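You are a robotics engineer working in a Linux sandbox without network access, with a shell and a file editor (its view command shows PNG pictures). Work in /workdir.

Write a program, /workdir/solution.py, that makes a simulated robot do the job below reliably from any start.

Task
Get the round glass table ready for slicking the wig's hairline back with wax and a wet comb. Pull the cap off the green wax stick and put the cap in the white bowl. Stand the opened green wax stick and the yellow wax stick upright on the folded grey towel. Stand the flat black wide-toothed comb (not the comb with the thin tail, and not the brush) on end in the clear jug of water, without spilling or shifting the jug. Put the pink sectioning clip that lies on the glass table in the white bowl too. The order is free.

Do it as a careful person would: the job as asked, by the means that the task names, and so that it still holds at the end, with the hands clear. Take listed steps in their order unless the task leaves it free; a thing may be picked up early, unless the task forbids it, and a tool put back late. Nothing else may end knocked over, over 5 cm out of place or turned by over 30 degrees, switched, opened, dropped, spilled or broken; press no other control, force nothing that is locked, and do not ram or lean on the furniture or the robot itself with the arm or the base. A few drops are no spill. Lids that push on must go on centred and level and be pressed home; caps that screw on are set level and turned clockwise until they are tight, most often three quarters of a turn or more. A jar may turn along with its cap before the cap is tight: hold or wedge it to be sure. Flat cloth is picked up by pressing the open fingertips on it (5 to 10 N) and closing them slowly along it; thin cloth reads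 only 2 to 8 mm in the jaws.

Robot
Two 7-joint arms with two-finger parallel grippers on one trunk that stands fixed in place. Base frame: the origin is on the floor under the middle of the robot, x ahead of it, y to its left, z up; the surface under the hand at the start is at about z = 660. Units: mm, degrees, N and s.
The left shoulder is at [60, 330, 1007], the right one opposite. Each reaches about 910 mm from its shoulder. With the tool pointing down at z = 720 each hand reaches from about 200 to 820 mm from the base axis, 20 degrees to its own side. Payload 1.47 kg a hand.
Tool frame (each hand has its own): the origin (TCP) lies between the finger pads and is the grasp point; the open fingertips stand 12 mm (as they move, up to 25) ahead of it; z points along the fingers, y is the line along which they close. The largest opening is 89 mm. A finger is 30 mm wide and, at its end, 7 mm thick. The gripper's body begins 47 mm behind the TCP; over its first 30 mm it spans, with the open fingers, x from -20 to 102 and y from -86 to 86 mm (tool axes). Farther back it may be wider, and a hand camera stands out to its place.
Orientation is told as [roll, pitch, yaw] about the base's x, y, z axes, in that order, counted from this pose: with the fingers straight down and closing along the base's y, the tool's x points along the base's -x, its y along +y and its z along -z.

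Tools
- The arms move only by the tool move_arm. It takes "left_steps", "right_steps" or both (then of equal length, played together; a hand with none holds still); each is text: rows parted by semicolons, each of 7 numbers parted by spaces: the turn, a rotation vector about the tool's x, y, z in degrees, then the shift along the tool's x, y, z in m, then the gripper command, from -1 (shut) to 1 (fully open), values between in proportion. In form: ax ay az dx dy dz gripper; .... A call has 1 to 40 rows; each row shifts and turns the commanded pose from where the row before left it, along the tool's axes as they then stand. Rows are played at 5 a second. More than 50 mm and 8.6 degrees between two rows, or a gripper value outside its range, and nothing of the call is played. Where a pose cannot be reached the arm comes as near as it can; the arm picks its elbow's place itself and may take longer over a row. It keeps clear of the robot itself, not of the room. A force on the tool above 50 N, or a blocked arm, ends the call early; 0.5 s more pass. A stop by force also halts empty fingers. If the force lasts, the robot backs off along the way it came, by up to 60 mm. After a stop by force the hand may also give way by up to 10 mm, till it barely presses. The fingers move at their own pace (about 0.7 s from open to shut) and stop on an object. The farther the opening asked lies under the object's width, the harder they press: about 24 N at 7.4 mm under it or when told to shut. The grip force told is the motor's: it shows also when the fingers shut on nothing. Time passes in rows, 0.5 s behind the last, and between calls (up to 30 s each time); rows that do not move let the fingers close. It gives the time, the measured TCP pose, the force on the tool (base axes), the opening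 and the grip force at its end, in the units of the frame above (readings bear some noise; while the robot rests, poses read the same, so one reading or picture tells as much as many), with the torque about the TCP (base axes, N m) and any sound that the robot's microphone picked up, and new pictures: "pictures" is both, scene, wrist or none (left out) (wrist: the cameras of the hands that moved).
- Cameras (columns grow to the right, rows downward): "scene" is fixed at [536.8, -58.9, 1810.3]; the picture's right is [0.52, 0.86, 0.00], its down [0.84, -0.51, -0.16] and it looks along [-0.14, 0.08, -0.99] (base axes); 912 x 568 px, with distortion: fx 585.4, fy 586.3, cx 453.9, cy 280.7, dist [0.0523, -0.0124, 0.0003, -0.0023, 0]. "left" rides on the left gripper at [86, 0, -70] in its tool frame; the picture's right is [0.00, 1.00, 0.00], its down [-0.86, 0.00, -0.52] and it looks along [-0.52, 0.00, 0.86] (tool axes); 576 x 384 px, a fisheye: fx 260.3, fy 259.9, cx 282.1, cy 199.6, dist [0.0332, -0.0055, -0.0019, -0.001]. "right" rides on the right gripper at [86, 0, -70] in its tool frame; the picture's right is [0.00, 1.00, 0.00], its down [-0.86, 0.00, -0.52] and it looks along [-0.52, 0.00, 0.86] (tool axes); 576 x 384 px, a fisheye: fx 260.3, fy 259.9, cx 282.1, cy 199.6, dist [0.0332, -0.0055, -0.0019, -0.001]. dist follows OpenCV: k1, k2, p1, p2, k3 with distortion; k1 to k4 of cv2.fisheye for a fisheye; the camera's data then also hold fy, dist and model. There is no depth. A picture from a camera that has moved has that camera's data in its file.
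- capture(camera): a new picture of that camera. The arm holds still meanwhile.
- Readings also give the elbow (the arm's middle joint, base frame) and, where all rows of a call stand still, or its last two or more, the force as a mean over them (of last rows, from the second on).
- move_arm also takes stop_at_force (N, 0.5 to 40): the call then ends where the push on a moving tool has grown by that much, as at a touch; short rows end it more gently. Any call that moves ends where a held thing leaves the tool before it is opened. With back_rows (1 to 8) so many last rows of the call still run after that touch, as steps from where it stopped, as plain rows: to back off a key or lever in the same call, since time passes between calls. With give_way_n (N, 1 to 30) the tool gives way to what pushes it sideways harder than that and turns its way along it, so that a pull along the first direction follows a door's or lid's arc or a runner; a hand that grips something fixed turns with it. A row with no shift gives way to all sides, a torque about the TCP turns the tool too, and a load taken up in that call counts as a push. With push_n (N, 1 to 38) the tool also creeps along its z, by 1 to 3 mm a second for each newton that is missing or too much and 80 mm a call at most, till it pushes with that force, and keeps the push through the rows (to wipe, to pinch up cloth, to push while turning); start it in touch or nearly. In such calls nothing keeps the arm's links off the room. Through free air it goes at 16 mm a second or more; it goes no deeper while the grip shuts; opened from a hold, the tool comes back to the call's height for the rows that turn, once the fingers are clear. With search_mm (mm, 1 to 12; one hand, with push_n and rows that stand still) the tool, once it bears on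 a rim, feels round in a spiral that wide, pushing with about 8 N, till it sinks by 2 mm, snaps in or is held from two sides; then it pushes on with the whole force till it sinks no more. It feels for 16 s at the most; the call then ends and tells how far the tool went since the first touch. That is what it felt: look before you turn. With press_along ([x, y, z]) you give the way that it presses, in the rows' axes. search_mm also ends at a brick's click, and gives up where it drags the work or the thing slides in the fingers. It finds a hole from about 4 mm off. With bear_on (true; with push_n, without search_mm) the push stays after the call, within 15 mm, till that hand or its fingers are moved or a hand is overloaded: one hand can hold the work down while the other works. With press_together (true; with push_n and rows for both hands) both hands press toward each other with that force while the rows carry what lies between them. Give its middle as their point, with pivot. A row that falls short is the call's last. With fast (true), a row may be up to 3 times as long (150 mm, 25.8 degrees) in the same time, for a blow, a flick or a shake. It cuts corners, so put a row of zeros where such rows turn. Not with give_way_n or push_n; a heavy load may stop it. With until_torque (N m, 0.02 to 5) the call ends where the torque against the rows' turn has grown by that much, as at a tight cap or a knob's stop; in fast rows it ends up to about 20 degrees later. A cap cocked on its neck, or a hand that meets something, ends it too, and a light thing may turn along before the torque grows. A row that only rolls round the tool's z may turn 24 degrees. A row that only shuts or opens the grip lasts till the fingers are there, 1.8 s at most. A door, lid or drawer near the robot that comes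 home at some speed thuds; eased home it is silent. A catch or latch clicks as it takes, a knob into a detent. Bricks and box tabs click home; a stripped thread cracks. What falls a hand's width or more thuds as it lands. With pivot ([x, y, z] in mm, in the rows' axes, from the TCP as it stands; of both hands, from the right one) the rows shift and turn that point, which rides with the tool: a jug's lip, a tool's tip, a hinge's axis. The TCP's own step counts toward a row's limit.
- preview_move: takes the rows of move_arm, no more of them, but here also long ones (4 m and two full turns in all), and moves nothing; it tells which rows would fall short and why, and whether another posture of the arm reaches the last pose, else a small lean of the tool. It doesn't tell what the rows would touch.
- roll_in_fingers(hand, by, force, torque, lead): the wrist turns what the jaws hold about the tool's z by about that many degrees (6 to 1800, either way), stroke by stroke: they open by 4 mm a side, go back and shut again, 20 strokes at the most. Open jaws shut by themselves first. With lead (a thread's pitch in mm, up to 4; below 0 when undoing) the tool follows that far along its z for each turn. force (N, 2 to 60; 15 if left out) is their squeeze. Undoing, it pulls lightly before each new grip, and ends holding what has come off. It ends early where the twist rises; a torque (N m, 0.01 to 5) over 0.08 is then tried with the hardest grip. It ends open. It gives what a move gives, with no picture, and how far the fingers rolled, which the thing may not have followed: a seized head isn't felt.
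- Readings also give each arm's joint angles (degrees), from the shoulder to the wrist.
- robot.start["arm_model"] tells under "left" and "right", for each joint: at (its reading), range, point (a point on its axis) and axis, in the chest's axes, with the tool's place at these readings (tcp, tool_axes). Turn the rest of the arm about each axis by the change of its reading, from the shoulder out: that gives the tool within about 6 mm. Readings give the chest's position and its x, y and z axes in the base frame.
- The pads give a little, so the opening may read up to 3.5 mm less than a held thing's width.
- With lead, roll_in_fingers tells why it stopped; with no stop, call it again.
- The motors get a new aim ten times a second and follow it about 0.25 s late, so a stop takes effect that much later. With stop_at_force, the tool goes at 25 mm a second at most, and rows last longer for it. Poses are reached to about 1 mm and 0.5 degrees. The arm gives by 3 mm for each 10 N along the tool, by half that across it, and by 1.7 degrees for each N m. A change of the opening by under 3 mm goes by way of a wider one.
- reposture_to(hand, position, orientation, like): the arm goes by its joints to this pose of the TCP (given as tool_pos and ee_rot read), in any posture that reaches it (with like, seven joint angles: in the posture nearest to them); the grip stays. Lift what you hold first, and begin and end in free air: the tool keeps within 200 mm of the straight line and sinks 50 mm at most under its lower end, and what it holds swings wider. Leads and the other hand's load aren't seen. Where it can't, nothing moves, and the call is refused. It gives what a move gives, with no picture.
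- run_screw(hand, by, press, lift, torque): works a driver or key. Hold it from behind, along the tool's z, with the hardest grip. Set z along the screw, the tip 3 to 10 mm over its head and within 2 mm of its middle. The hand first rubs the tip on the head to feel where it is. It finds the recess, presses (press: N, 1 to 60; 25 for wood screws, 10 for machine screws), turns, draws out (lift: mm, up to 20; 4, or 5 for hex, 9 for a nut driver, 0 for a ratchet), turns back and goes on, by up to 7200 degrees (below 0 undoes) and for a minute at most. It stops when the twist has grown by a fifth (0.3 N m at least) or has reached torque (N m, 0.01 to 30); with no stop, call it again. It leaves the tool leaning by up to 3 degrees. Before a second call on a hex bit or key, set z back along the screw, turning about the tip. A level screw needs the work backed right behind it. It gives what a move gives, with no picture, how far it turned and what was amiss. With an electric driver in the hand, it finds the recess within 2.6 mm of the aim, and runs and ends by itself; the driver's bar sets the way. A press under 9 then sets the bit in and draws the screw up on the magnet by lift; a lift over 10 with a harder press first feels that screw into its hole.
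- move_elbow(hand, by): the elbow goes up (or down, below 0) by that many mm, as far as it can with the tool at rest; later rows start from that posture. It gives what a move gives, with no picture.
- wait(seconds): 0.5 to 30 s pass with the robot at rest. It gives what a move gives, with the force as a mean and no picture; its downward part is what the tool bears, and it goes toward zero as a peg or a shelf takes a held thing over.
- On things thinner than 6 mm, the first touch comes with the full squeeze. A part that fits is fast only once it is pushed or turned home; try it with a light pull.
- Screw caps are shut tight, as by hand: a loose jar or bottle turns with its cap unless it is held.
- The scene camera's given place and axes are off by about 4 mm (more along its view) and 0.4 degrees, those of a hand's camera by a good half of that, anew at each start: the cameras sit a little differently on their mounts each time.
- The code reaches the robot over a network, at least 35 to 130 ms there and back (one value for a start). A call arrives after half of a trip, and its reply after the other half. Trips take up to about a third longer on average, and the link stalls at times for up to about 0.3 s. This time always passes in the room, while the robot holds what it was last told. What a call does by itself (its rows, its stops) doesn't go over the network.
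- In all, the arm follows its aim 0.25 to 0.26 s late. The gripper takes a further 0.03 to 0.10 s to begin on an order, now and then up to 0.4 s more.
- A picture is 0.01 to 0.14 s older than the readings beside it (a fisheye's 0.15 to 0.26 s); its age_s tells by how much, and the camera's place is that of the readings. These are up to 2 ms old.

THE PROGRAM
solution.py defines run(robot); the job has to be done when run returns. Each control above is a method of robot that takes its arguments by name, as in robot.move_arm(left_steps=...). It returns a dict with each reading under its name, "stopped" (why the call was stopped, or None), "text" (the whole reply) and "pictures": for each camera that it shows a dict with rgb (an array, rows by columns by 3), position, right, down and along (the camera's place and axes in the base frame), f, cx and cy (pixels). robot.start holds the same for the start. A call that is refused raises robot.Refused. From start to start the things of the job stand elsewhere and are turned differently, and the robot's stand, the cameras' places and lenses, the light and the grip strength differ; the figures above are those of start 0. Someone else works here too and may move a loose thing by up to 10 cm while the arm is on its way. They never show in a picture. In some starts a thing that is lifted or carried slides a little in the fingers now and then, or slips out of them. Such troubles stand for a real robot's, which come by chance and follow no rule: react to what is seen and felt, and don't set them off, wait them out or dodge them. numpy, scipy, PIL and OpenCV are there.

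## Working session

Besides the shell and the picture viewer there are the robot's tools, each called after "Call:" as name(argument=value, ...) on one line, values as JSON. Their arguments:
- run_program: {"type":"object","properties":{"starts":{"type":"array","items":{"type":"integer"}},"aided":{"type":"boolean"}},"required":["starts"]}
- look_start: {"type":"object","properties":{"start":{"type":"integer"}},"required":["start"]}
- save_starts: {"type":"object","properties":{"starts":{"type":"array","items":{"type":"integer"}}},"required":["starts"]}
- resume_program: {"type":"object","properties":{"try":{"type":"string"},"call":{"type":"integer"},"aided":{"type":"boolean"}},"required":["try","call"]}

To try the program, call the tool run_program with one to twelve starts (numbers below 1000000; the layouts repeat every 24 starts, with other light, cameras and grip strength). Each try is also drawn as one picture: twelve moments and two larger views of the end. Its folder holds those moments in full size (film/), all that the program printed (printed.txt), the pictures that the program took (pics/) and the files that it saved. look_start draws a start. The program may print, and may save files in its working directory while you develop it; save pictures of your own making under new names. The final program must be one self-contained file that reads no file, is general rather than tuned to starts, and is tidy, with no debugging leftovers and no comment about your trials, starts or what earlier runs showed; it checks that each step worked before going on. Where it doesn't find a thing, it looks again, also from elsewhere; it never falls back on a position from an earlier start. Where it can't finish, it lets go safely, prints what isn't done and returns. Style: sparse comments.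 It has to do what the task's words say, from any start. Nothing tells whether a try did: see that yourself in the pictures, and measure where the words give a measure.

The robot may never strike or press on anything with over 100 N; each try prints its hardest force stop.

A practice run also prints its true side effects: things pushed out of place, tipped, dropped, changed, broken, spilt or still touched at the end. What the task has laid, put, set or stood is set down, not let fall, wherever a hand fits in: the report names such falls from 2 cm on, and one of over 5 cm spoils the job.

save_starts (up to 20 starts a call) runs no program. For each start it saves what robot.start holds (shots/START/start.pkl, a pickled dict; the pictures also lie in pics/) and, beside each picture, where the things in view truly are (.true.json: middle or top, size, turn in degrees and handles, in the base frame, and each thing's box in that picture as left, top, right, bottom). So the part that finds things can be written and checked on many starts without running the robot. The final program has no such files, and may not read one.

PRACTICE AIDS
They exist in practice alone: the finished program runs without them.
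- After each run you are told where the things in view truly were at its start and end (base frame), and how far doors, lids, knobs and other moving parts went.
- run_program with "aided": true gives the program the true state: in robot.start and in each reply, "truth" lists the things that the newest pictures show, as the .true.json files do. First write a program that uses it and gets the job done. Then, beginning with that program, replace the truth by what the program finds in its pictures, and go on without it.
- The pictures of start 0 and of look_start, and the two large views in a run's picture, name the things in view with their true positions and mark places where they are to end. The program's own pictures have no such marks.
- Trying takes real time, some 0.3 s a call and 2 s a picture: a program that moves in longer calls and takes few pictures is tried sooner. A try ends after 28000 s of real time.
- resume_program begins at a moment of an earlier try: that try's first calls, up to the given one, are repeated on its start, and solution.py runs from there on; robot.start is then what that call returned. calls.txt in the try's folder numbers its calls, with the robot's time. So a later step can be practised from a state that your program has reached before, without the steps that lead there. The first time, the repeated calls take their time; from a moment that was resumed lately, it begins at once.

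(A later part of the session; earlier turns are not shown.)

View /workdir/out/m.png

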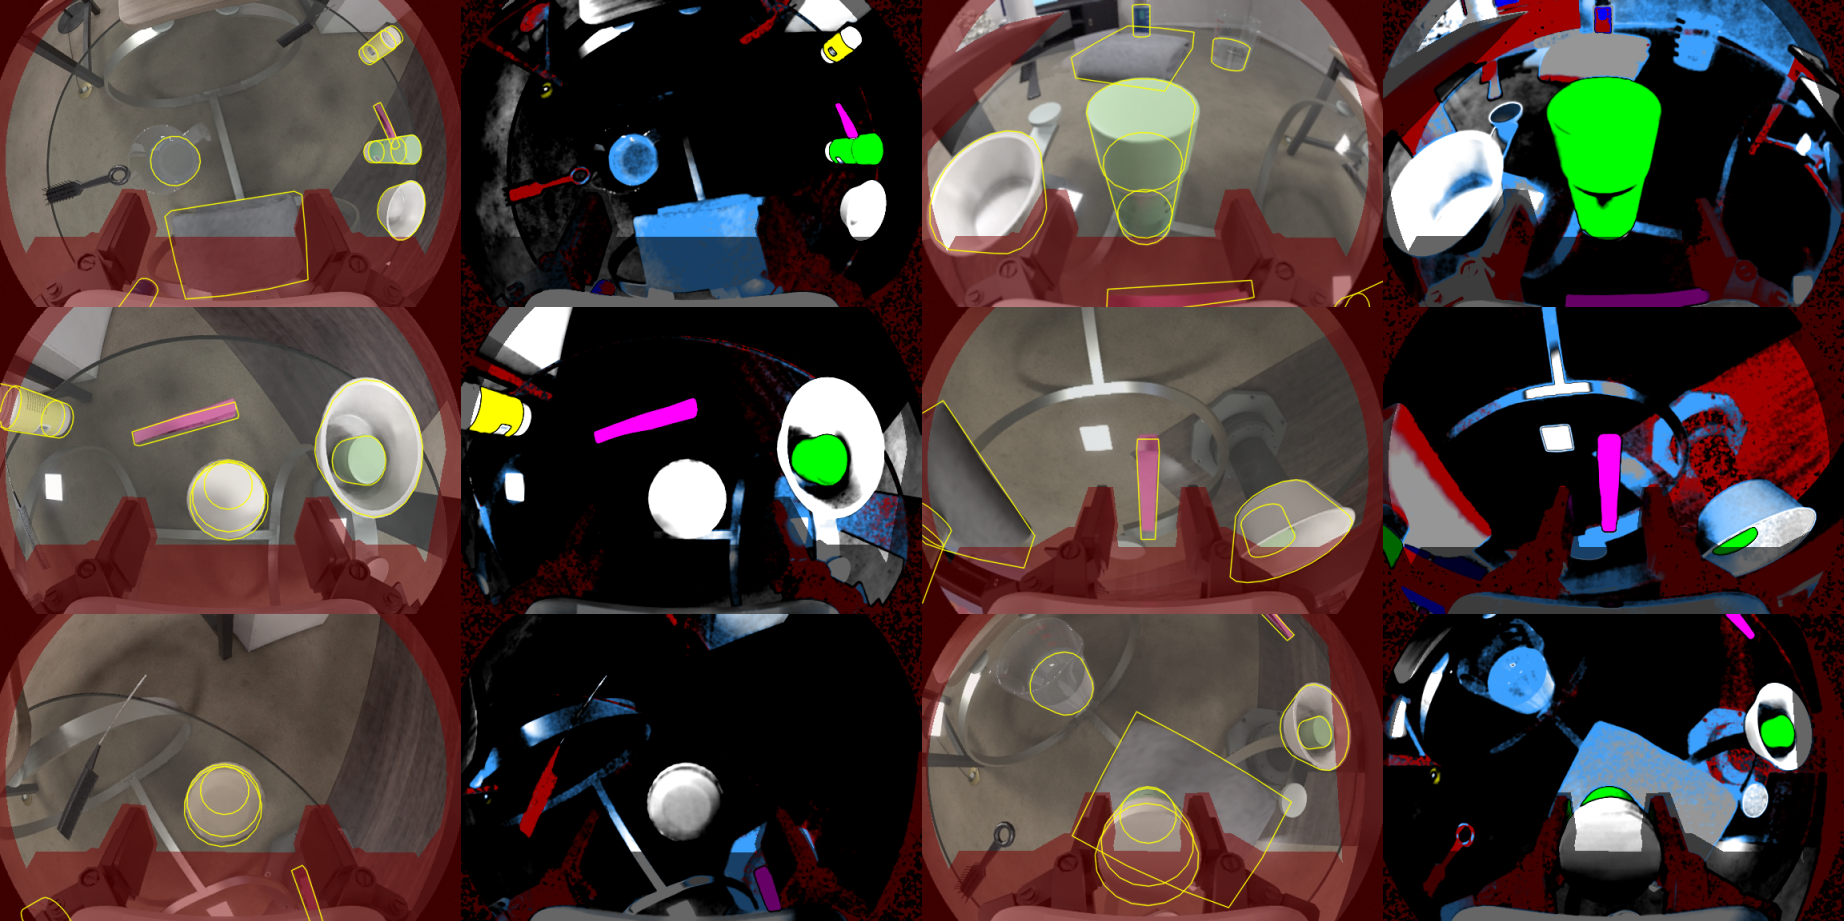

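```bash
cd /workdir && ls && wc -l src/* dev/* && cat dev/build.sh && cat src/a_geom.py && cat src/f_see.py
```

```text
dev
out
pics
runs
shots
solution.py
src
start0
   86 src/a_geom.py
  219 src/b_arm.py
  113 src/d_body.py
  322 src/e_plan.py
  223 src/f_see.py
  278 src/g_job.py
   14 dev/am.py
   31 dev/bench.py
   13 dev/build.sh
   23 dev/cam.py
   75 dev/kin0.py
   11 dev/knuck.py
   15 dev/layouts.py
   21 dev/layouts_db.py
   17 dev/layplot.py
    6 dev/looks.py
    4 dev/m1.py
   13 dev/mont.py
   17 dev/movefit.py
   21 dev/plantest.py
   40 dev/stats.py
   60 dev/stub.py
   31 dev/trace.py
 1653 total
#!/bin/bash
# usage: build.sh stub|dev|final
cd /workdir
case $1 in
 stub) F="src/a_geom.py src/b_arm.py src/d_body.py src/e_plan.py dev/stub.py src/g_job.py dev/trace.py";;
 dev) F="src/a_geom.py src/b_arm.py src/d_body.py src/e_plan.py src/f_eyes.py src/g_job.py dev/trace.py dev/trace_eyes.py";;
 final) F="src/a_geom.py src/b_arm.py src/d_body.py src/e_plan.py src/f_eyes.py src/g_job.py";;
esac
python - $F <<'P'
import sys
open('solution.py','w').write('\n\n\n'.join(open(f).read().strip('\n') for f in sys.argv[1:])+'\n')
P
python -c "import ast;ast.parse(open('solution.py').read())" && wc -l solution.py
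"""Readies the glass table for slicking back a wig's hairline.

Units are mm and degrees in the base frame; poses are 4 x 4 matrices.
"""
from collections import namedtuple
from dataclasses import dataclass
from itertools import product

import cv2
import numpy as np
from scipy import ndimage
from scipy.spatial.transform import Rotation

TABLE = 660.0
TOWEL_TOP = TABLE + 55
HANDS = ("left", "right")
OPEN = 88.8


# ---------------------------------------------------------------- geometry

def rz(angle):
    c, s = np.cos(np.radians(angle)), np.sin(np.radians(angle))
    o, z = np.ones_like(c), np.zeros_like(c)
    return np.stack([c, -s, z, s, c, z, z, z, o], -1).reshape(np.shape(angle) + (3, 3))


def ry(angle):
    c, s = np.cos(np.radians(angle)), np.sin(np.radians(angle))
    o, z = np.ones_like(c), np.zeros_like(c)
    return np.stack([c, z, s, z, o, z, -s, z, c], -1).reshape(np.shape(angle) + (3, 3))


def frame(origin=(0, 0, 0), axes=np.eye(3)):
    origin, axes = np.asarray(origin, float), np.asarray(axes, float)
    pose = np.zeros(np.broadcast_shapes(origin.shape[:-1], axes.shape[:-2]) + (4, 4))
    pose[..., :3, :3], pose[..., :3, 3], pose[..., 3, 3] = axes, origin, 1
    return pose


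def carried(pose, points):
    return np.asarray(points, float) @ np.swapaxes(pose[..., :3, :3], -1, -2) + pose[..., None, :3, 3]


def raised(pose, height):
    pose = pose.copy()
    pose[..., 2, 3] += height
    return pose


def backed(pose, distance):
    return pose @ frame((0, 0, -distance))


def pointing(heading, tilt):
    """Tool axes with the fingers tilted from straight down toward the heading, the camera's side."""
    return rz(heading) @ ry(-tilt) @ np.diag([1.0, -1, -1])


def heading_of(vector):
    return np.degrees(np.arctan2(vector[..., 1], vector[..., 0]))


def wrap(angle):
    return (angle + 180) % 360 - 180


def turn(a, b):
    return Rotation.from_matrix(b[..., :3, :3] @ np.swapaxes(a[..., :3, :3], -1, -2)).as_rotvec()


def apart(a, b):
    return (np.linalg.norm(b[..., :3, 3] - a[..., :3, 3], axis=-1),
            np.degrees(np.linalg.norm(turn(a, b), axis=-1)))


def between(a, b, shares):
    spin, shift = turn(a, b), b[..., :3, 3] - a[..., :3, 3]
    return [frame(a[..., :3, 3] + s * shift, Rotation.from_rotvec(s * spin).as_matrix() @ a[..., :3, :3])
            for s in shares]


def hinge(excess, unit):
    return (np.maximum(excess, 0) / unit) ** 2


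# ---------------------------------------------------------------- pictures

def ramp(value, zero, one):
    return np.clip((value - zero) / (one - zero), 0, 1)


def cone(low, high, low_radius, high_radius):
    circle = rz(np.arange(0.0, 360, 20))[:, :, 0]
    return np.r_[circle * low_radius + (0, 0, low), circle * high_radius + (0, 0, high)]


def box(xs, ys, zs):
    return np.array(list(product(xs, ys, zs)), float)


def finger_hulls(gap):
    """What a hand's camera sees of its own fingers and of the hand's body."""
    tip, y = fingertip(gap), gap / 2
    pad = box((-16, 16), (y - 1, y + 13), (tip + 1, tip - 45))
    link = np.r_[box((-18, 18), (y - 7, y + 15), [tip - 33]), box((-18, 18), (12, 0.76 * y + 55), [tip - 64 - 0.3 * y])]
    return [pad, link, pad * (1, -1, 1), link * (1, -1, 1), box((0, 41), range(-60, 61, 20), (-70, -44))]


class View:
    """A picture as lightness, blueness and greenness, counted from those of the floor under the glass."""

    def __init__(self, picture, shift=(0, 0, 0)):
        self.camera, self.position = picture, np.add(picture["position"], shift)
        self.axes = np.array([picture[axis] for axis in ("right", "down", "along")])
        red, green, blue = cv2.split(np.log(cv2.GaussianBlur(picture["rgb"].astype(np.float32), (0, 0), 0.6) + 6))
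        self.colour = cv2.merge([(red + green + blue) / 3, blue - red, green - (red + blue) / 2])
        self.clear = np.ones(red.shape, np.float32)
        if picture["model"] == "fisheye":
            rows, columns = np.indices(red.shape)
            self.clear[np.hypot(columns - picture["cx"], rows - picture["cy"]) > 1.06 * picture["f"]] = 0
        self.shares, self.maps = {}, {}

    def project(self, points):
        x, y, z = np.moveaxis((points - self.position) @ self.axes.T, -1, 0)
        camera, k = self.camera, self.camera["dist"]
        if camera["model"] == "fisheye":
            radius = np.hypot(x, y) + 1e-9
            angle = np.minimum(np.arctan2(radius, z), 1.6)
            square = angle ** 2
            scale = angle * (1 + square * (k[0] + square * (k[1] + square * (k[2] + square * k[3])))) / radius
            u, v = x * scale, y * scale
        else:
            x, y = x / np.maximum(z, 1), y / np.maximum(z, 1)
            square = np.minimum(x * x + y * y, 2)
            scale = 1 + square * (k[0] + square * (k[1] + square * k[4]))
            u = x * scale + 2 * k[2] * x * y + k[3] * (square + 2 * x * x)
            v = y * scale + 2 * k[3] * x * y + k[2] * (square + 2 * y * y)
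        return np.stack([u * camera["f"] + camera["cx"], v * camera["fy"] + camera["cy"]], -1).astype(np.float32)

    def pixel_size(self, point):
        return np.linalg.norm(point - self.position) / self.camera["f"]

    def sample(self, image, points):
        return cv2.remap(image, self.project(points), None, cv2.INTER_LINEAR)

    def hide_hull(self, points):
        cv2.fillConvexPoly(self.clear, cv2.convexHull(self.project(points)).round().astype(np.int32), 0)

    def hide_balls(self, balls):
        for ball, centre in zip(balls, self.project(balls[:, :3])):
            radius = ball[3] / self.pixel_size(ball[:3])
            cv2.circle(self.clear, centre.round().astype(int).tolist(), int(1.1 * radius + 3), 0, -1)

    def floor_colour(self):
        spots = box(range(250, 850, 10), range(-400, 400, 10), [TABLE])[None]
        return np.median(self.sample(self.colour, spots)[self.sample(self.clear, spots) > 0.99], 0)

    def balance(self, floor):
        self.colour -= floor
        light, blue, green = cv2.split(cv2.GaussianBlur(self.colour, (0, 0), 0.7))
        lit, neutral = ramp(light, -1.3, -0.9), ramp(np.abs(green + 0.02), 0.07, 0.045)
        vivid, cool = lit * ramp(green, 0.07, 0.15), ramp(blue, 0.165, 0.195) * ramp(light, 0.95, 0.8)
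        grey = neutral * cool * ramp(green, -0.012, -0.03) * ramp(light, -0.6, -0.3)
        self.shares = {
            "green": vivid * ramp(blue, -0.2, -0.1) * ramp(blue, 0.55, 0.4),
            "yellow": vivid * ramp(blue, -0.15, -0.3),
            "pink": lit * ramp(green, -0.18, -0.36) * ramp(blue, 0.3, 0.15),
            "blue": ramp(light, -1.7, -1.3) * ramp(blue, 0.4, 0.65),
            "white": neutral * (1 - cool) * ramp(light, 0.2, 0.55),
            "grey": grey,
            "water": neutral * ramp(blue, 0.06, 0.14) * ramp(light, -0.7, -0.4) * ramp(light, 0.85, 0.6),
            "black": ramp(light, -0.25, -0.6) * ramp(blue, 0.03, 0.1) * ramp(green, 0.0, -0.02)}

    def evidence(self, colour):
        """From -1 to 1 for each pixel: does it show that colour? Zero where something may hide it."""
        if colour not in self.maps:
            hiding = np.max([self.shares[other] for other in HIDDEN_BY[colour]], 0)
            hiding = cv2.dilate(hiding, np.ones((3, 3)))
            share = self.shares[colour]
            self.maps[colour] = self.clear * (share - (1 - share) * (1 - hiding))
        return self.maps[colour]


HIDDEN_BY = {"green": ("yellow", "pink", "white"), "yellow": ("green", "pink", "white"), "blue": ("green", "white"),
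             "pink": ("green", "yellow", "white"), "white": ("pink",), "black": ("pink",),
             "grey": ("green", "yellow", "pink", "white"), "water": ("green", "yellow", "black")}


# ---------------------------------------------------------------- finding things by their outlines

UPRIGHT, LYING, LEANING = np.eye(3), ry(90), ry(-31)
LABEL, TWIST_BASE = cone(17, 85, 23, 23), cone(0, 17, 23, 23)
# Convex parts as (colour, weight, corners), and attitudes as (axes, height of the middle, headings to try).
Look = namedtuple("Look", "parts middle attitudes")
STICK_ATTITUDES = ((UPRIGHT, 52, (0,)), (LYING, 23, range(0, 360, 20)))
LOOKS = {
    "towel": Look([("grey", 1, box((-116, -40, 40, 116), (-84, 0, 84), (12, 53)))], 30, [(UPRIGHT, 30, range(0, 180, 15))]),
    "bowl": Look([("white", 1, cone(0, 56, 47, 65))], 35, [(UPRIGHT, 35, (0,))]),
    "jug": Look([("water", 1, cone(2, 50, 38, 41))], 26, [(UPRIGHT, 26, (0,))]),
    "bottle": Look([("blue", 1, cone(2, 95, 25, 25))], 48, [(UPRIGHT, 48, (0,))]),
    "yellow": Look([("yellow", 1, LABEL), ("white", 0.6, TWIST_BASE), ("white", 0.6, cone(85, 113, 21.5, 19))],
                   52, STICK_ATTITUDES),
    "green": Look([("green", 1, LABEL), ("white", 0.6, TWIST_BASE), ("white", 0.6, cone(85, 105, 21.5, 21))],
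                  52, STICK_ATTITUDES),
    "capped": Look([("green", 1, LABEL), ("white", 0.6, TWIST_BASE), ("green", 1, cone(88, 123, 24.5, 24.5))],
                   52, STICK_ATTITUDES),
    "cap": Look([("green", 1, cone(0, 34, 24.5, 24.5))], 17, [(UPRIGHT, 17, (0,)), (LYING, 24.5, range(0, 180, 30))]),
    "clip": Look([("pink", 1, box((-55, 0, 55), (-7, 7), (0, 13)))], 7, [(UPRIGHT, 7, range(0, 180, 12))]),
}
GRID_STEP = 6
GRID = np.stack(np.meshgrid(np.arange(150.0, 960, GRID_STEP), np.arange(-760.0, 760, GRID_STEP), indexing="ij"), -1)
Sighting = namedtuple("Sighting", "pose score quality seen error")
NO_SIGHTING = Sighting(None, -np.inf, 0, 0, np.inf)


def match(view, parts, pose):
    """Sums a picture's evidence for and against a pose; gives (for, against, the outline's area)."""
    corners = [carried(pose, part[2]) for part in parts]
    hulls = [cv2.convexHull(view.project(points)) for points in corners]
    margin = int(np.clip(7 / view.pixel_size(pose[:3, 3]), 3, 20))
    every = np.concatenate(hulls)[:, 0]
    low = np.maximum(every.min(0).astype(int) - margin, 0)
    high = np.minimum(every.max(0).astype(int) + margin + 1, view.clear.shape[::-1])
    area = cv2.contourArea(cv2.convexHull(every))
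    if (high <= low).any():
        return 0, 0, area
    labels = np.zeros((high - low)[::-1], np.uint8)
    outlines = [((hull - low) * 16).astype(np.int32) for hull in hulls]
    cv2.polylines(labels, outlines[:1], True, 255, 2 * margin, shift=4)
    for i in np.argsort([-np.linalg.norm(points.mean(0) - view.position) for points in corners]):
        cv2.fillConvexPoly(labels, outlines[i], int(i) + 1, shift=4)
    window = np.s_[low[1]:high[1], low[0]:high[0]]
    pro, contra = 0, np.maximum(view.evidence(parts[0][0])[window][labels == 255], 0).sum()
    for i, (colour, weight, _) in enumerate(parts):
        values = view.evidence(colour)[window][labels == i + 1]
        pro, contra = pro + weight * np.maximum(values, 0).sum(), contra - weight * np.minimum(values, 0).sum()
    return pro, contra, area


def climb(score, start, steps, rounds=4):
    """Pattern search for the best score."""
    best, top = np.array(start, float), score(start)
    moves = np.r_[np.diag(steps), -np.diag(steps)]
    for move_set in (moves[moves.any(1)] / 2 ** k for k in range(rounds)):
        for _ in range(12):
            before = top
            for move in move_set:
                if (value := score(best + move)) > top:
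                    best, top = best + move, value
            if top == before:
                break
    return best


def nudged(pose, pivot, x, y, angle):
    return frame(pivot + (x, y, 0), rz(angle)) @ frame(-pivot) @ pose


def sighting(views, parts, pose):
    pro, contra, area = np.array([match(view, parts, pose) for view in views]).T
    shown = (pro + contra) / area
    errors = [1.2 * view.pixel_size(pose[:3, 3]) + 4 * (1 - min(share, 1)) + 3 * (view.camera["model"] != "fisheye")
              for view, share in zip(views, shown) if share > 0.3]
    return Sighting(pose, (pro - contra).sum(), pro.sum() / (pro.sum() + contra.sum() + 20), shown.max(),
                    min(errors, default=np.inf))


def refit(views, kind, pose):
    look = LOOKS[kind]
    pivot, round_thing = carried(pose, [(0, 0, look.middle)])[0], kind not in ("towel", "clip") and upright(pose)
    views = [view for view in views if sum(match(view, look.parts, pose)[:2])]
    if not views:
        return NO_SIGHTING
    best = climb(lambda change: sum(np.subtract(*match(view, look.parts, nudged(pose, pivot, *change))[:2])
                                    for view in views), (0, 0, 0), (8, 8, 0 if round_thing else 8))
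    return sighting(views, look.parts, nudged(pose, pivot, *best))


def peaks(strength, count, distance):
    strength, found = strength.copy(), []
    for _ in range(count):
        row, column = np.unravel_index(strength.argmax(), strength.shape)
        if strength[row, column] > 0:
            found.append((row, column))
            cv2.circle(strength, (int(column), int(row)), distance, 0, -1)
    return found


def search(views, kind, things):
    """Tries a thing in each attitude where its colour gathers; gives the best sighting."""
    look, guesses = LOOKS[kind], []
    size = max(np.ptp(look.parts[0][2][:, 1]), 30) / GRID_STEP
    loose = kind not in ("towel", "bowl", "jug", "bottle")
    for level, (axes, height, headings) in product((TABLE, TOWEL_TOP)[:1 + loose], look.attitudes):
        plane = np.dstack([GRID, np.full(GRID.shape[:2], level + height)])
        colour = sum(np.maximum(view.sample(view.evidence(look.parts[0][0]), plane), 0) for view in views)
        strength = ndimage.gaussian_filter(colour, size / 3.5) - 0.8 * ndimage.gaussian_filter(colour, size)
        for spot in peaks(strength * (np.hypot(*GRID.transpose(2, 0, 1)) < 960) - 0.02, 4, int(size)):
            centre = plane[spot]
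            in_bowl = "bowl" in things and np.linalg.norm(centre[:2] - things["bowl"][:2, 3]) < 58
            if loose and level_under(centre[:2], things) != level or in_bowl and kind not in ("bowl", "cap", "clip"):
                continue
            rest, lift, turns = (LEANING, 30, range(0, 360, 15)) if in_bowl and kind == "clip" else (axes, 0, headings)
            centre = centre + (0, 0, lift + 4 * (in_bowl and kind == "cap"))
            poses = [frame(centre, rz(heading) @ rest) @ frame((0, 0, -look.middle)) for heading in turns]
            guesses.append(max((sighting(views, look.parts, pose) for pose in poses), key=lambda seen: seen.score))
    guesses.sort(key=lambda seen: -seen.score)
    return max((refit(views, kind, guess.pose) for guess in guesses[:4]), key=lambda seen: seen.score, default=NO_SIGHTING)
```

```bash
cd /workdir && cat src/b_arm.py src/d_body.py
```

```text
# ---------------------------------------------------------------- arm model

UPPER_ARM, FOREARM, WRIST = np.array([[52.5, 0, 293], [-77.5, 0, 342.5], [-76, 0, 97]])
HAND_LENGTH = 149.8
TOOL_ZERO = np.diag([-1.0, 1, -1])
FINGER_BALLS = 12


def fingertip(gap):
    return np.sqrt(55 ** 2 - (gap / 2 - 8.9) ** 2) - 30


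def hand_balls(gap):
    """Balls (x, y, z, radius) that cover the hand in the tool frame, the fingers first."""
    tip, y = fingertip(gap), gap / 2
    sides = (-1, 1)
    balls = [(x, s * (y + 3), tip - back, 9) for s in sides for x in (-8, 8) for back in (8, 24)]
    balls += [(0, s * (y + 9), tip - 44, 16) for s in sides]
    balls += [(0, s * (0.76 * y + 38), tip - 62 - 0.3 * y, 15) for s in sides]
    balls += [(0, s * b, z, r) for s in sides for b, z, r in ((28, -68, 27), (13, -115, 38))]
    balls += [(-38, 0, -90, 22), (-38, 0, -115, 22), (88, 0, -72, 25), (60, 0, -108, 16),
              (0, 0, -160, 44), (0, 0, -205, 46), (0, 0, -250, 50)]
    return np.array(balls, float)


def placed(pose, balls):
    centres = carried(pose, balls[..., :3])
    return np.concatenate([centres, np.broadcast_to(balls[..., 3:], centres.shape[:-1] + (1,))], -1)


class Arm:
    def __init__(self, hand, start):
        model = start["arm_model"][hand]
        self.sense = np.sign(model["axis"][0][2])
        self.shoulder = np.add(model["point"][0], start["chest position"])
        self.low, self.high = np.array(model["range"]).T

    def chain(self, q):
        axes = [rz(self.sense * q[..., 0])]
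        for j in range(1, 7):
            axes.append(axes[-1] @ (ry(q[..., j]) if j % 2 else rz(self.sense * q[..., j])))
        elbow = self.shoulder + axes[2] @ UPPER_ARM
        wrist = elbow + axes[3] @ FOREARM
        tcp = wrist + axes[5] @ WRIST + axes[6][..., 2] * HAND_LENGTH
        return axes, elbow, wrist, frame(tcp, axes[6] * [-1, -1, 1])

    def tool(self, q):
        return self.chain(q)[3]

    def postures(self, pose):
        """All joint solutions for a pose, sampled along the last joint."""
        q7 = np.arange(-168.0, 169, 8)
        hand = pose[:3, :3] @ rz(180 - self.sense * q7)
        span = pose[:3, 3] - pose[:3, 2] * HAND_LENGTH - hand @ WRIST - self.shoulder
        a, b = np.linalg.norm(UPPER_ARM), np.linalg.norm(FOREARM)
        straight = np.arctan2(UPPER_ARM[0], UPPER_ARM[2]) - np.arctan2(FOREARM[0], FOREARM[2])
        found = []
        with np.errstate(invalid="ignore"):
            q4 = np.degrees(straight + np.arccos(((span ** 2).sum(-1) - a * a - b * b) / (2 * a * b)))
            at_elbow = ry(-q4) @ UPPER_ARM + FOREARM
            at_hand = np.einsum("nji,nj->ni", hand, span)
            for wrist_side, shoulder_side in product((1, -1), repeat=2):
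                bend = np.arccos(at_elbow[:, 2] / np.hypot(at_hand[:, 0], at_hand[:, 2]))
                q6 = wrap(np.degrees(wrist_side * bend - np.arctan2(at_hand[:, 0], at_hand[:, 2])))
                q5 = wrap(heading_of(at_elbow) - heading_of(np.einsum("nij,nj->ni", ry(q6), at_hand)))
                upper = hand @ ry(-q6) @ rz(-q5) @ ry(-q4)
                q1 = heading_of(shoulder_side * upper[:, :, 2])
                q2 = shoulder_side * np.degrees(np.arccos(upper[:, 2, 2]))
                q3 = heading_of(shoulder_side * upper[:, 2] * [-1, 1, 0])
                found.append(np.stack([self.sense * q1, q2, self.sense * q3, q4, self.sense * q5, q6, q7], -1))
            q = np.concatenate(found)
            return q[((q > self.low + 10) & (q < self.high - 10)).all(1)]

    def track(self, q, pose):
        """The least joint motion that brings the tool to a nearby pose."""
        for _ in range(2):
            axes, elbow, wrist, tool = self.chain(q)
            tcp = tool[:, :3, 3]
            spins = np.stack([r[..., 1] if j % 2 else self.sense * r[..., 2] for j, r in enumerate(axes)], 1)
            levers = np.stack([tcp - p for p in [self.shoulder] * 3 + [elbow, wrist, wrist, tcp]], 1)
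            jacobian = np.concatenate([np.cross(spins, levers), 200 * spins], -1)
            error = np.concatenate([pose[:, :3, 3] - tcp, 200 * turn(tool, pose)], -1)
            square = np.swapaxes(jacobian, 1, 2) @ jacobian + 100 * np.eye(6)
            q = q + np.degrees(jacobian @ np.linalg.solve(square, error[..., None]))[..., 0]
        return q

    def balls(self, q, gap):
        axes, elbow, wrist, tool = self.chain(q)
        along, across = axes[3][..., 2], axes[5][..., 1]
        links = [(wrist + s * 30 * across, 48) for s in (-1, 1)]
        links += [(wrist - d * along, 60) for d in (80, 160, 240)]
        links += [(elbow, 75), ((elbow + self.shoulder) / 2, 65)]
        links = np.stack([np.concatenate([p, np.full(p.shape[:-1] + (1,), r)], -1) for p, r in links], -2)
        return np.concatenate([placed(tool, hand_balls(gap)), links], -2)

    def strain(self, q):
        margin = np.minimum(q - self.low, self.high - q)
        margin[..., 3] = np.minimum(2 * margin[..., 3], 2 * (q[..., 3] - 28))
        elbow = self.chain(q)[1]
        return (hinge(35 - margin, 18).sum(-1) + 100 * (margin.min(-1) < 7)
                + hinge(1080 - elbow[..., 2], 120) + hinge(np.abs(q[..., [0, 2, 4]]) - 50, 110).sum(-1))


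# ---------------------------------------------------------------- things and free room

# Each thing's long axis in its own frame, its radius round that axis and its height above it.
SHAPES = {
    "green": ((0, 0, 23), (0, 0, 100), 25, 24),
    "yellow": ((0, 0, 23), (0, 0, 92), 24, 23),
    "cap": ((0, 0, 12), (0, 0, 22), 26, 25),
    "clip": ((-48, 0, 8), (48, 0, 8), 9, 14),
    "comb": ((-85, 0, 0), (85, 0, 0), 24, 16),
    "bowl": ((0, 0, 0), (0, 0, 50), 66, 7),
    "jug": ((0, 0, 0), (0, 0, 100), 76, 15),
    "bottle": ((0, 0, 0), (0, 0, 150), 32, 30),
}
TOWEL_HALF = (119, 88)
PLATE_HALF, PLATE_TOP = (152, 452), 741
WORK_SPACE = 1000


def load_balls(name):
    a, b, radius, _ = SHAPES[name]
    return np.c_[np.linspace(a, b, 4), np.full(4, radius)]


class Room:
    """Upright blocks with rounded corners, and the balls of the other arm."""

    def __init__(self, things, arms, other_arm):
        blocks = {"table": (0, 0, 0, 3000, 3000, 0, TABLE), "plate": (0, 0, 0, *PLATE_HALF, 0, PLATE_TOP),
                  "mast": (-115, 0, 0, 0, 0, 30, 3000)}
        for hand, arm in arms.items():
            blocks[hand] = (*arm.shoulder[:2], 0, 0, 0, 65, arm.shoulder[2] + 60)
        for name, pose in things.items():
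            if name == "towel":
                blocks[name] = (*pose[:2, 3], heading_of(pose[:, 0]), *TOWEL_HALF, 0, TOWEL_TOP + 2)
            else:
                a, b = carried(pose, SHAPES[name][:2])
                radius, height = SHAPES[name][2:]
                blocks[name] = (*(a + b)[:2] / 2, heading_of(b - a), np.hypot(*(b - a)[:2]) / 2, 0,
                                radius, max(a[2], b[2]) + height)
        self.names = np.array(list(blocks))
        self.blocks = np.array(list(blocks.values()), np.float32).T
        self.other_arm = other_arm

    def distances(self, balls):
        x, y, heading, half_x, half_y, radius, top = self.blocks
        balls = balls.astype(np.float32)[..., None]
        dx, dy = balls[..., 0, :] - x, balls[..., 1, :] - y
        c, s = np.cos(np.radians(heading)), np.sin(np.radians(heading))
        u, v = np.abs(c * dx + s * dy) - half_x, np.abs(c * dy - s * dx) - half_y
        side = np.hypot(np.maximum(u, 0), np.maximum(v, 0)) - radius
        return np.hypot(np.maximum(side, 0), np.maximum(balls[..., 2, :] - top, 0)) - balls[..., 3, :]

    def clearance(self, balls, touching=()):
        """The least free space round a hand's or arm's balls; the fingers may meet what they are touching."""
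        free = self.distances(balls)
        free[..., :FINGER_BALLS, np.isin(self.names, ("table", *touching))] = np.inf
        free[..., self.names == "table"] += 8
        if balls.shape[-2] > len(hand_balls(0)):
            free[..., -2:, np.isin(self.names, HANDS)] = np.inf
        in_space = WORK_SPACE - np.hypot(balls[..., 0], balls[..., 1]) - balls[..., 3]
        return np.min([free.min((-1, -2)), in_space.min(-1), self.from_other_arm(balls[..., FINGER_BALLS:, :])], 0)

    def from_other_arm(self, balls):
        other = self.other_arm[FINGER_BALLS:]
        square = (balls[..., :3] ** 2).sum(-1)[..., None] + (other[:, :3] ** 2).sum(-1)
        distance = np.sqrt(np.maximum(square - 2 * balls[..., :3] @ other[:, :3].T, 0))
        return (distance - balls[..., 3:] - other[:, 3]).min((-1, -2))


def crowding(clearance):
    return hinge(30 - clearance, 10) + 3 * np.maximum(8 - clearance, 0) + 30 * (clearance < 0)


@dataclass
class Leg:
    """A straight stretch of the tool's way, for many candidates at once."""
    end: np.ndarray
    gap: float
    touching: tuple = ()
    load: np.ndarray = None
    steps: int = 3


def rate(arm, room, q, legs):
    """Plays legs from the postures q; gives each candidate's cost and last posture."""
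    strain, cost = 0, 0
    for leg in legs:
        free = np.inf
        for pose in between(arm.tool(q), leg.end, np.arange(1, leg.steps + 1) / leg.steps):
            before, q = q, arm.track(q, pose)
            short = apart(arm.tool(q), pose)[0]
            strain = np.maximum(strain, arm.strain(q) + 100 * (short > 4)
                                + hinge(np.abs(q - before).max(-1) - 25, 10))
            free = np.minimum(free, room.clearance(arm.balls(q, leg.gap), leg.touching))
            if leg.load is not None:
                load = placed(pose, leg.load)
                free = np.minimum(free, np.minimum(room.distances(load).min((-1, -2)), room.from_other_arm(load)))
        cost = cost + crowding(free)
    return cost + strain, q


def good_postures(arm, room, pose, gap, touching=(), count=3):
    """A few unlike postures that reach a pose with room to spare, as (cost, joints)."""
    q = arm.postures(pose)
    if not len(q):
        return []
    cost = arm.strain(q) + crowding(room.clearance(arm.balls(q, gap), touching))
    best = []
    for i in np.argsort(cost):
        if cost[i] < 60 and all(np.abs(q[i] - other).max() > 40 for _, other in best):
            best.append((cost[i], q[i]))
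            if len(best) == count:
                break
    return best


# ---------------------------------------------------------------- moving the robot

HOME = np.array([-25.0, -50, 0, 145, 25, 68, 0])
RAISED = np.array([0.0, -35, 0, 115, 0, 85, 0])
CLUTTER_TOP = TABLE + 180
STILL = [[0] * 6] * 2


class Mishap(Exception):
    """A step went wrong; the job looks again and goes on from what it finds."""


def other_hand(hand):
    return HANDS[hand == "left"]


class Body:
    def __init__(self, robot):
        self.robot, self.reading = robot, robot.start
        self.arms = {hand: Arm(hand, robot.start) for hand in HANDS}
        self.aim = {hand: self.pose(hand) for hand in HANDS}
        self.opening = {hand: self.gap(hand) for hand in HANDS}

    def pose(self, hand):
        axes = Rotation.from_euler("xyz", self.reading[f"{hand}_ee_rot"], degrees=True).as_matrix()
        return frame(self.reading[f"{hand}_tool_pos"], axes @ TOOL_ZERO)

    def joints(self, hand):
        return np.array(self.reading[f"{hand}_joint angles"], float)

    def gap(self, hand):
        return self.reading[f"{hand}_finger_gap"]

    def balls(self, hand):
        return self.arms[hand].balls(self.joints(hand), self.gap(hand))

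    def room(self, things, hand, other_joints=None):
        other = other_hand(hand)
        joints = self.joints(other) if other_joints is None else other_joints
        return Room(things, self.arms, self.arms[other].balls(joints, self.gap(other)))

    def rows(self, hand, poses, pace):
        rows, now = [], self.aim[hand]
        for pose in poses:
            distance, angle = apart(now, pose)
            count = int(max(1, np.ceil(distance / pace), np.ceil(4 * angle / pace)))
            for step in between(now, pose, np.arange(1, count + 1) / count):
                change = np.linalg.inv(now) @ step
                rows.append([*Rotation.from_matrix(change[:3, :3]).as_rotvec(degrees=True), *change[:3, 3] / 1000])
                now = step
        return rows

    def steps(self, hand, rows):
        grip = np.clip(2 * self.opening[hand] / OPEN - 1, -1, 1)
        return {f"{hand}_steps": "; ".join(" ".join(f"{value:.6f}" for value in (*row, grip)) for row in rows)}

    def can_follow(self, hand, *poses):
        rows = next(rows for pace in (40, 60, 90, 140, 400) if len(rows := self.rows(hand, poses, pace)) <= 40)
        return "fall short" not in self.robot.preview_move(**self.steps(hand, rows))["text"]

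    def play(self, hand, rows, **options):
        self.reading = self.robot.move_arm(**self.steps(hand, rows), **options)
        return not self.reading["stopped"]

    def glide(self, hand, *poses, pace=30, **options):
        """Moves straight from pose to pose; tells whether it got there unhindered."""
        rows = self.rows(hand, poses, pace) + ([] if options else STILL)
        free = all(self.play(hand, rows[first:first + 40], **options) for first in range(0, len(rows), 40))
        distance, angle = apart(self.pose(hand), poses[-1])
        arrived = free and distance < 6 and angle < 2.5
        self.aim[hand] = poses[-1] if arrived and "push_n" not in options else self.pose(hand)
        return arrived

    def feel(self, hand, pose, force=3):
        """Moves gently toward a pose; tells whether the hand touched something on the way."""
        return not self.glide(hand, pose, pace=4, stop_at_force=force) and bool(self.reading["stopped"])

    def grip(self, hand, opening):
        self.opening[hand] = opening
        self.play(hand, STILL)
        return self.gap(hand)

    def route(self, hand, goal, things):
        """The roomiest of a few joint routes to a posture."""
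        arm, room, start = self.arms[hand], self.room(things, hand), self.joints(hand)
        upright = [np.r_[q[0], RAISED[1], q[2], RAISED[3], q[4:]] for q in (start, goal)]
        rated = []
        for via in ([], [HOME], [RAISED], upright[:1], upright[1:], upright, [upright[0], RAISED, upright[1]]):
            stops = [start, *via, goal]
            balls = arm.balls(np.concatenate([np.linspace(a, b, 16) for a, b in zip(stops, stops[1:])]), OPEN)
            over_clutter = (balls[..., 2] - balls[..., 3]).min() - CLUTTER_TOP
            free = min(room.clearance(balls).min(), over_clutter)
            rated.append((crowding(free - 25) + 0.3 * len(via), stops))
        return min(rated, key=lambda route: route[0])[1]

    def swing(self, hand, goal, things):
        """Takes an empty hand to a posture by its joints, in stretches short enough to foresee."""
        stops = self.route(hand, goal, things)
        for a, b in zip(stops, stops[1:]):
            count = int(np.ceil(np.abs(b - a).max() / 75)) if np.abs(b - a).max() > 6 else 0
            for joints in np.linspace(a, b, count + 1)[1:]:
                pose = self.arms[hand].tool(joints)
                try:
                    self.reading = self.robot.reposture_to(
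                        hand=hand, position=pose[:3, 3].tolist(), like=joints.tolist(),
                        orientation=Rotation.from_matrix(pose[:3, :3] @ TOOL_ZERO).as_euler("xyz", True).tolist())
                except self.robot.Refused:
                    continue
                self.aim[hand] = self.pose(hand)
                if self.reading["stopped"]:
                    raise Mishap(f"the {hand} arm was stopped on its way")
        if apart(self.pose(hand), self.arms[hand].tool(goal))[0] > 80:
            raise Mishap(f"the {hand} arm did not get to its posture")
```

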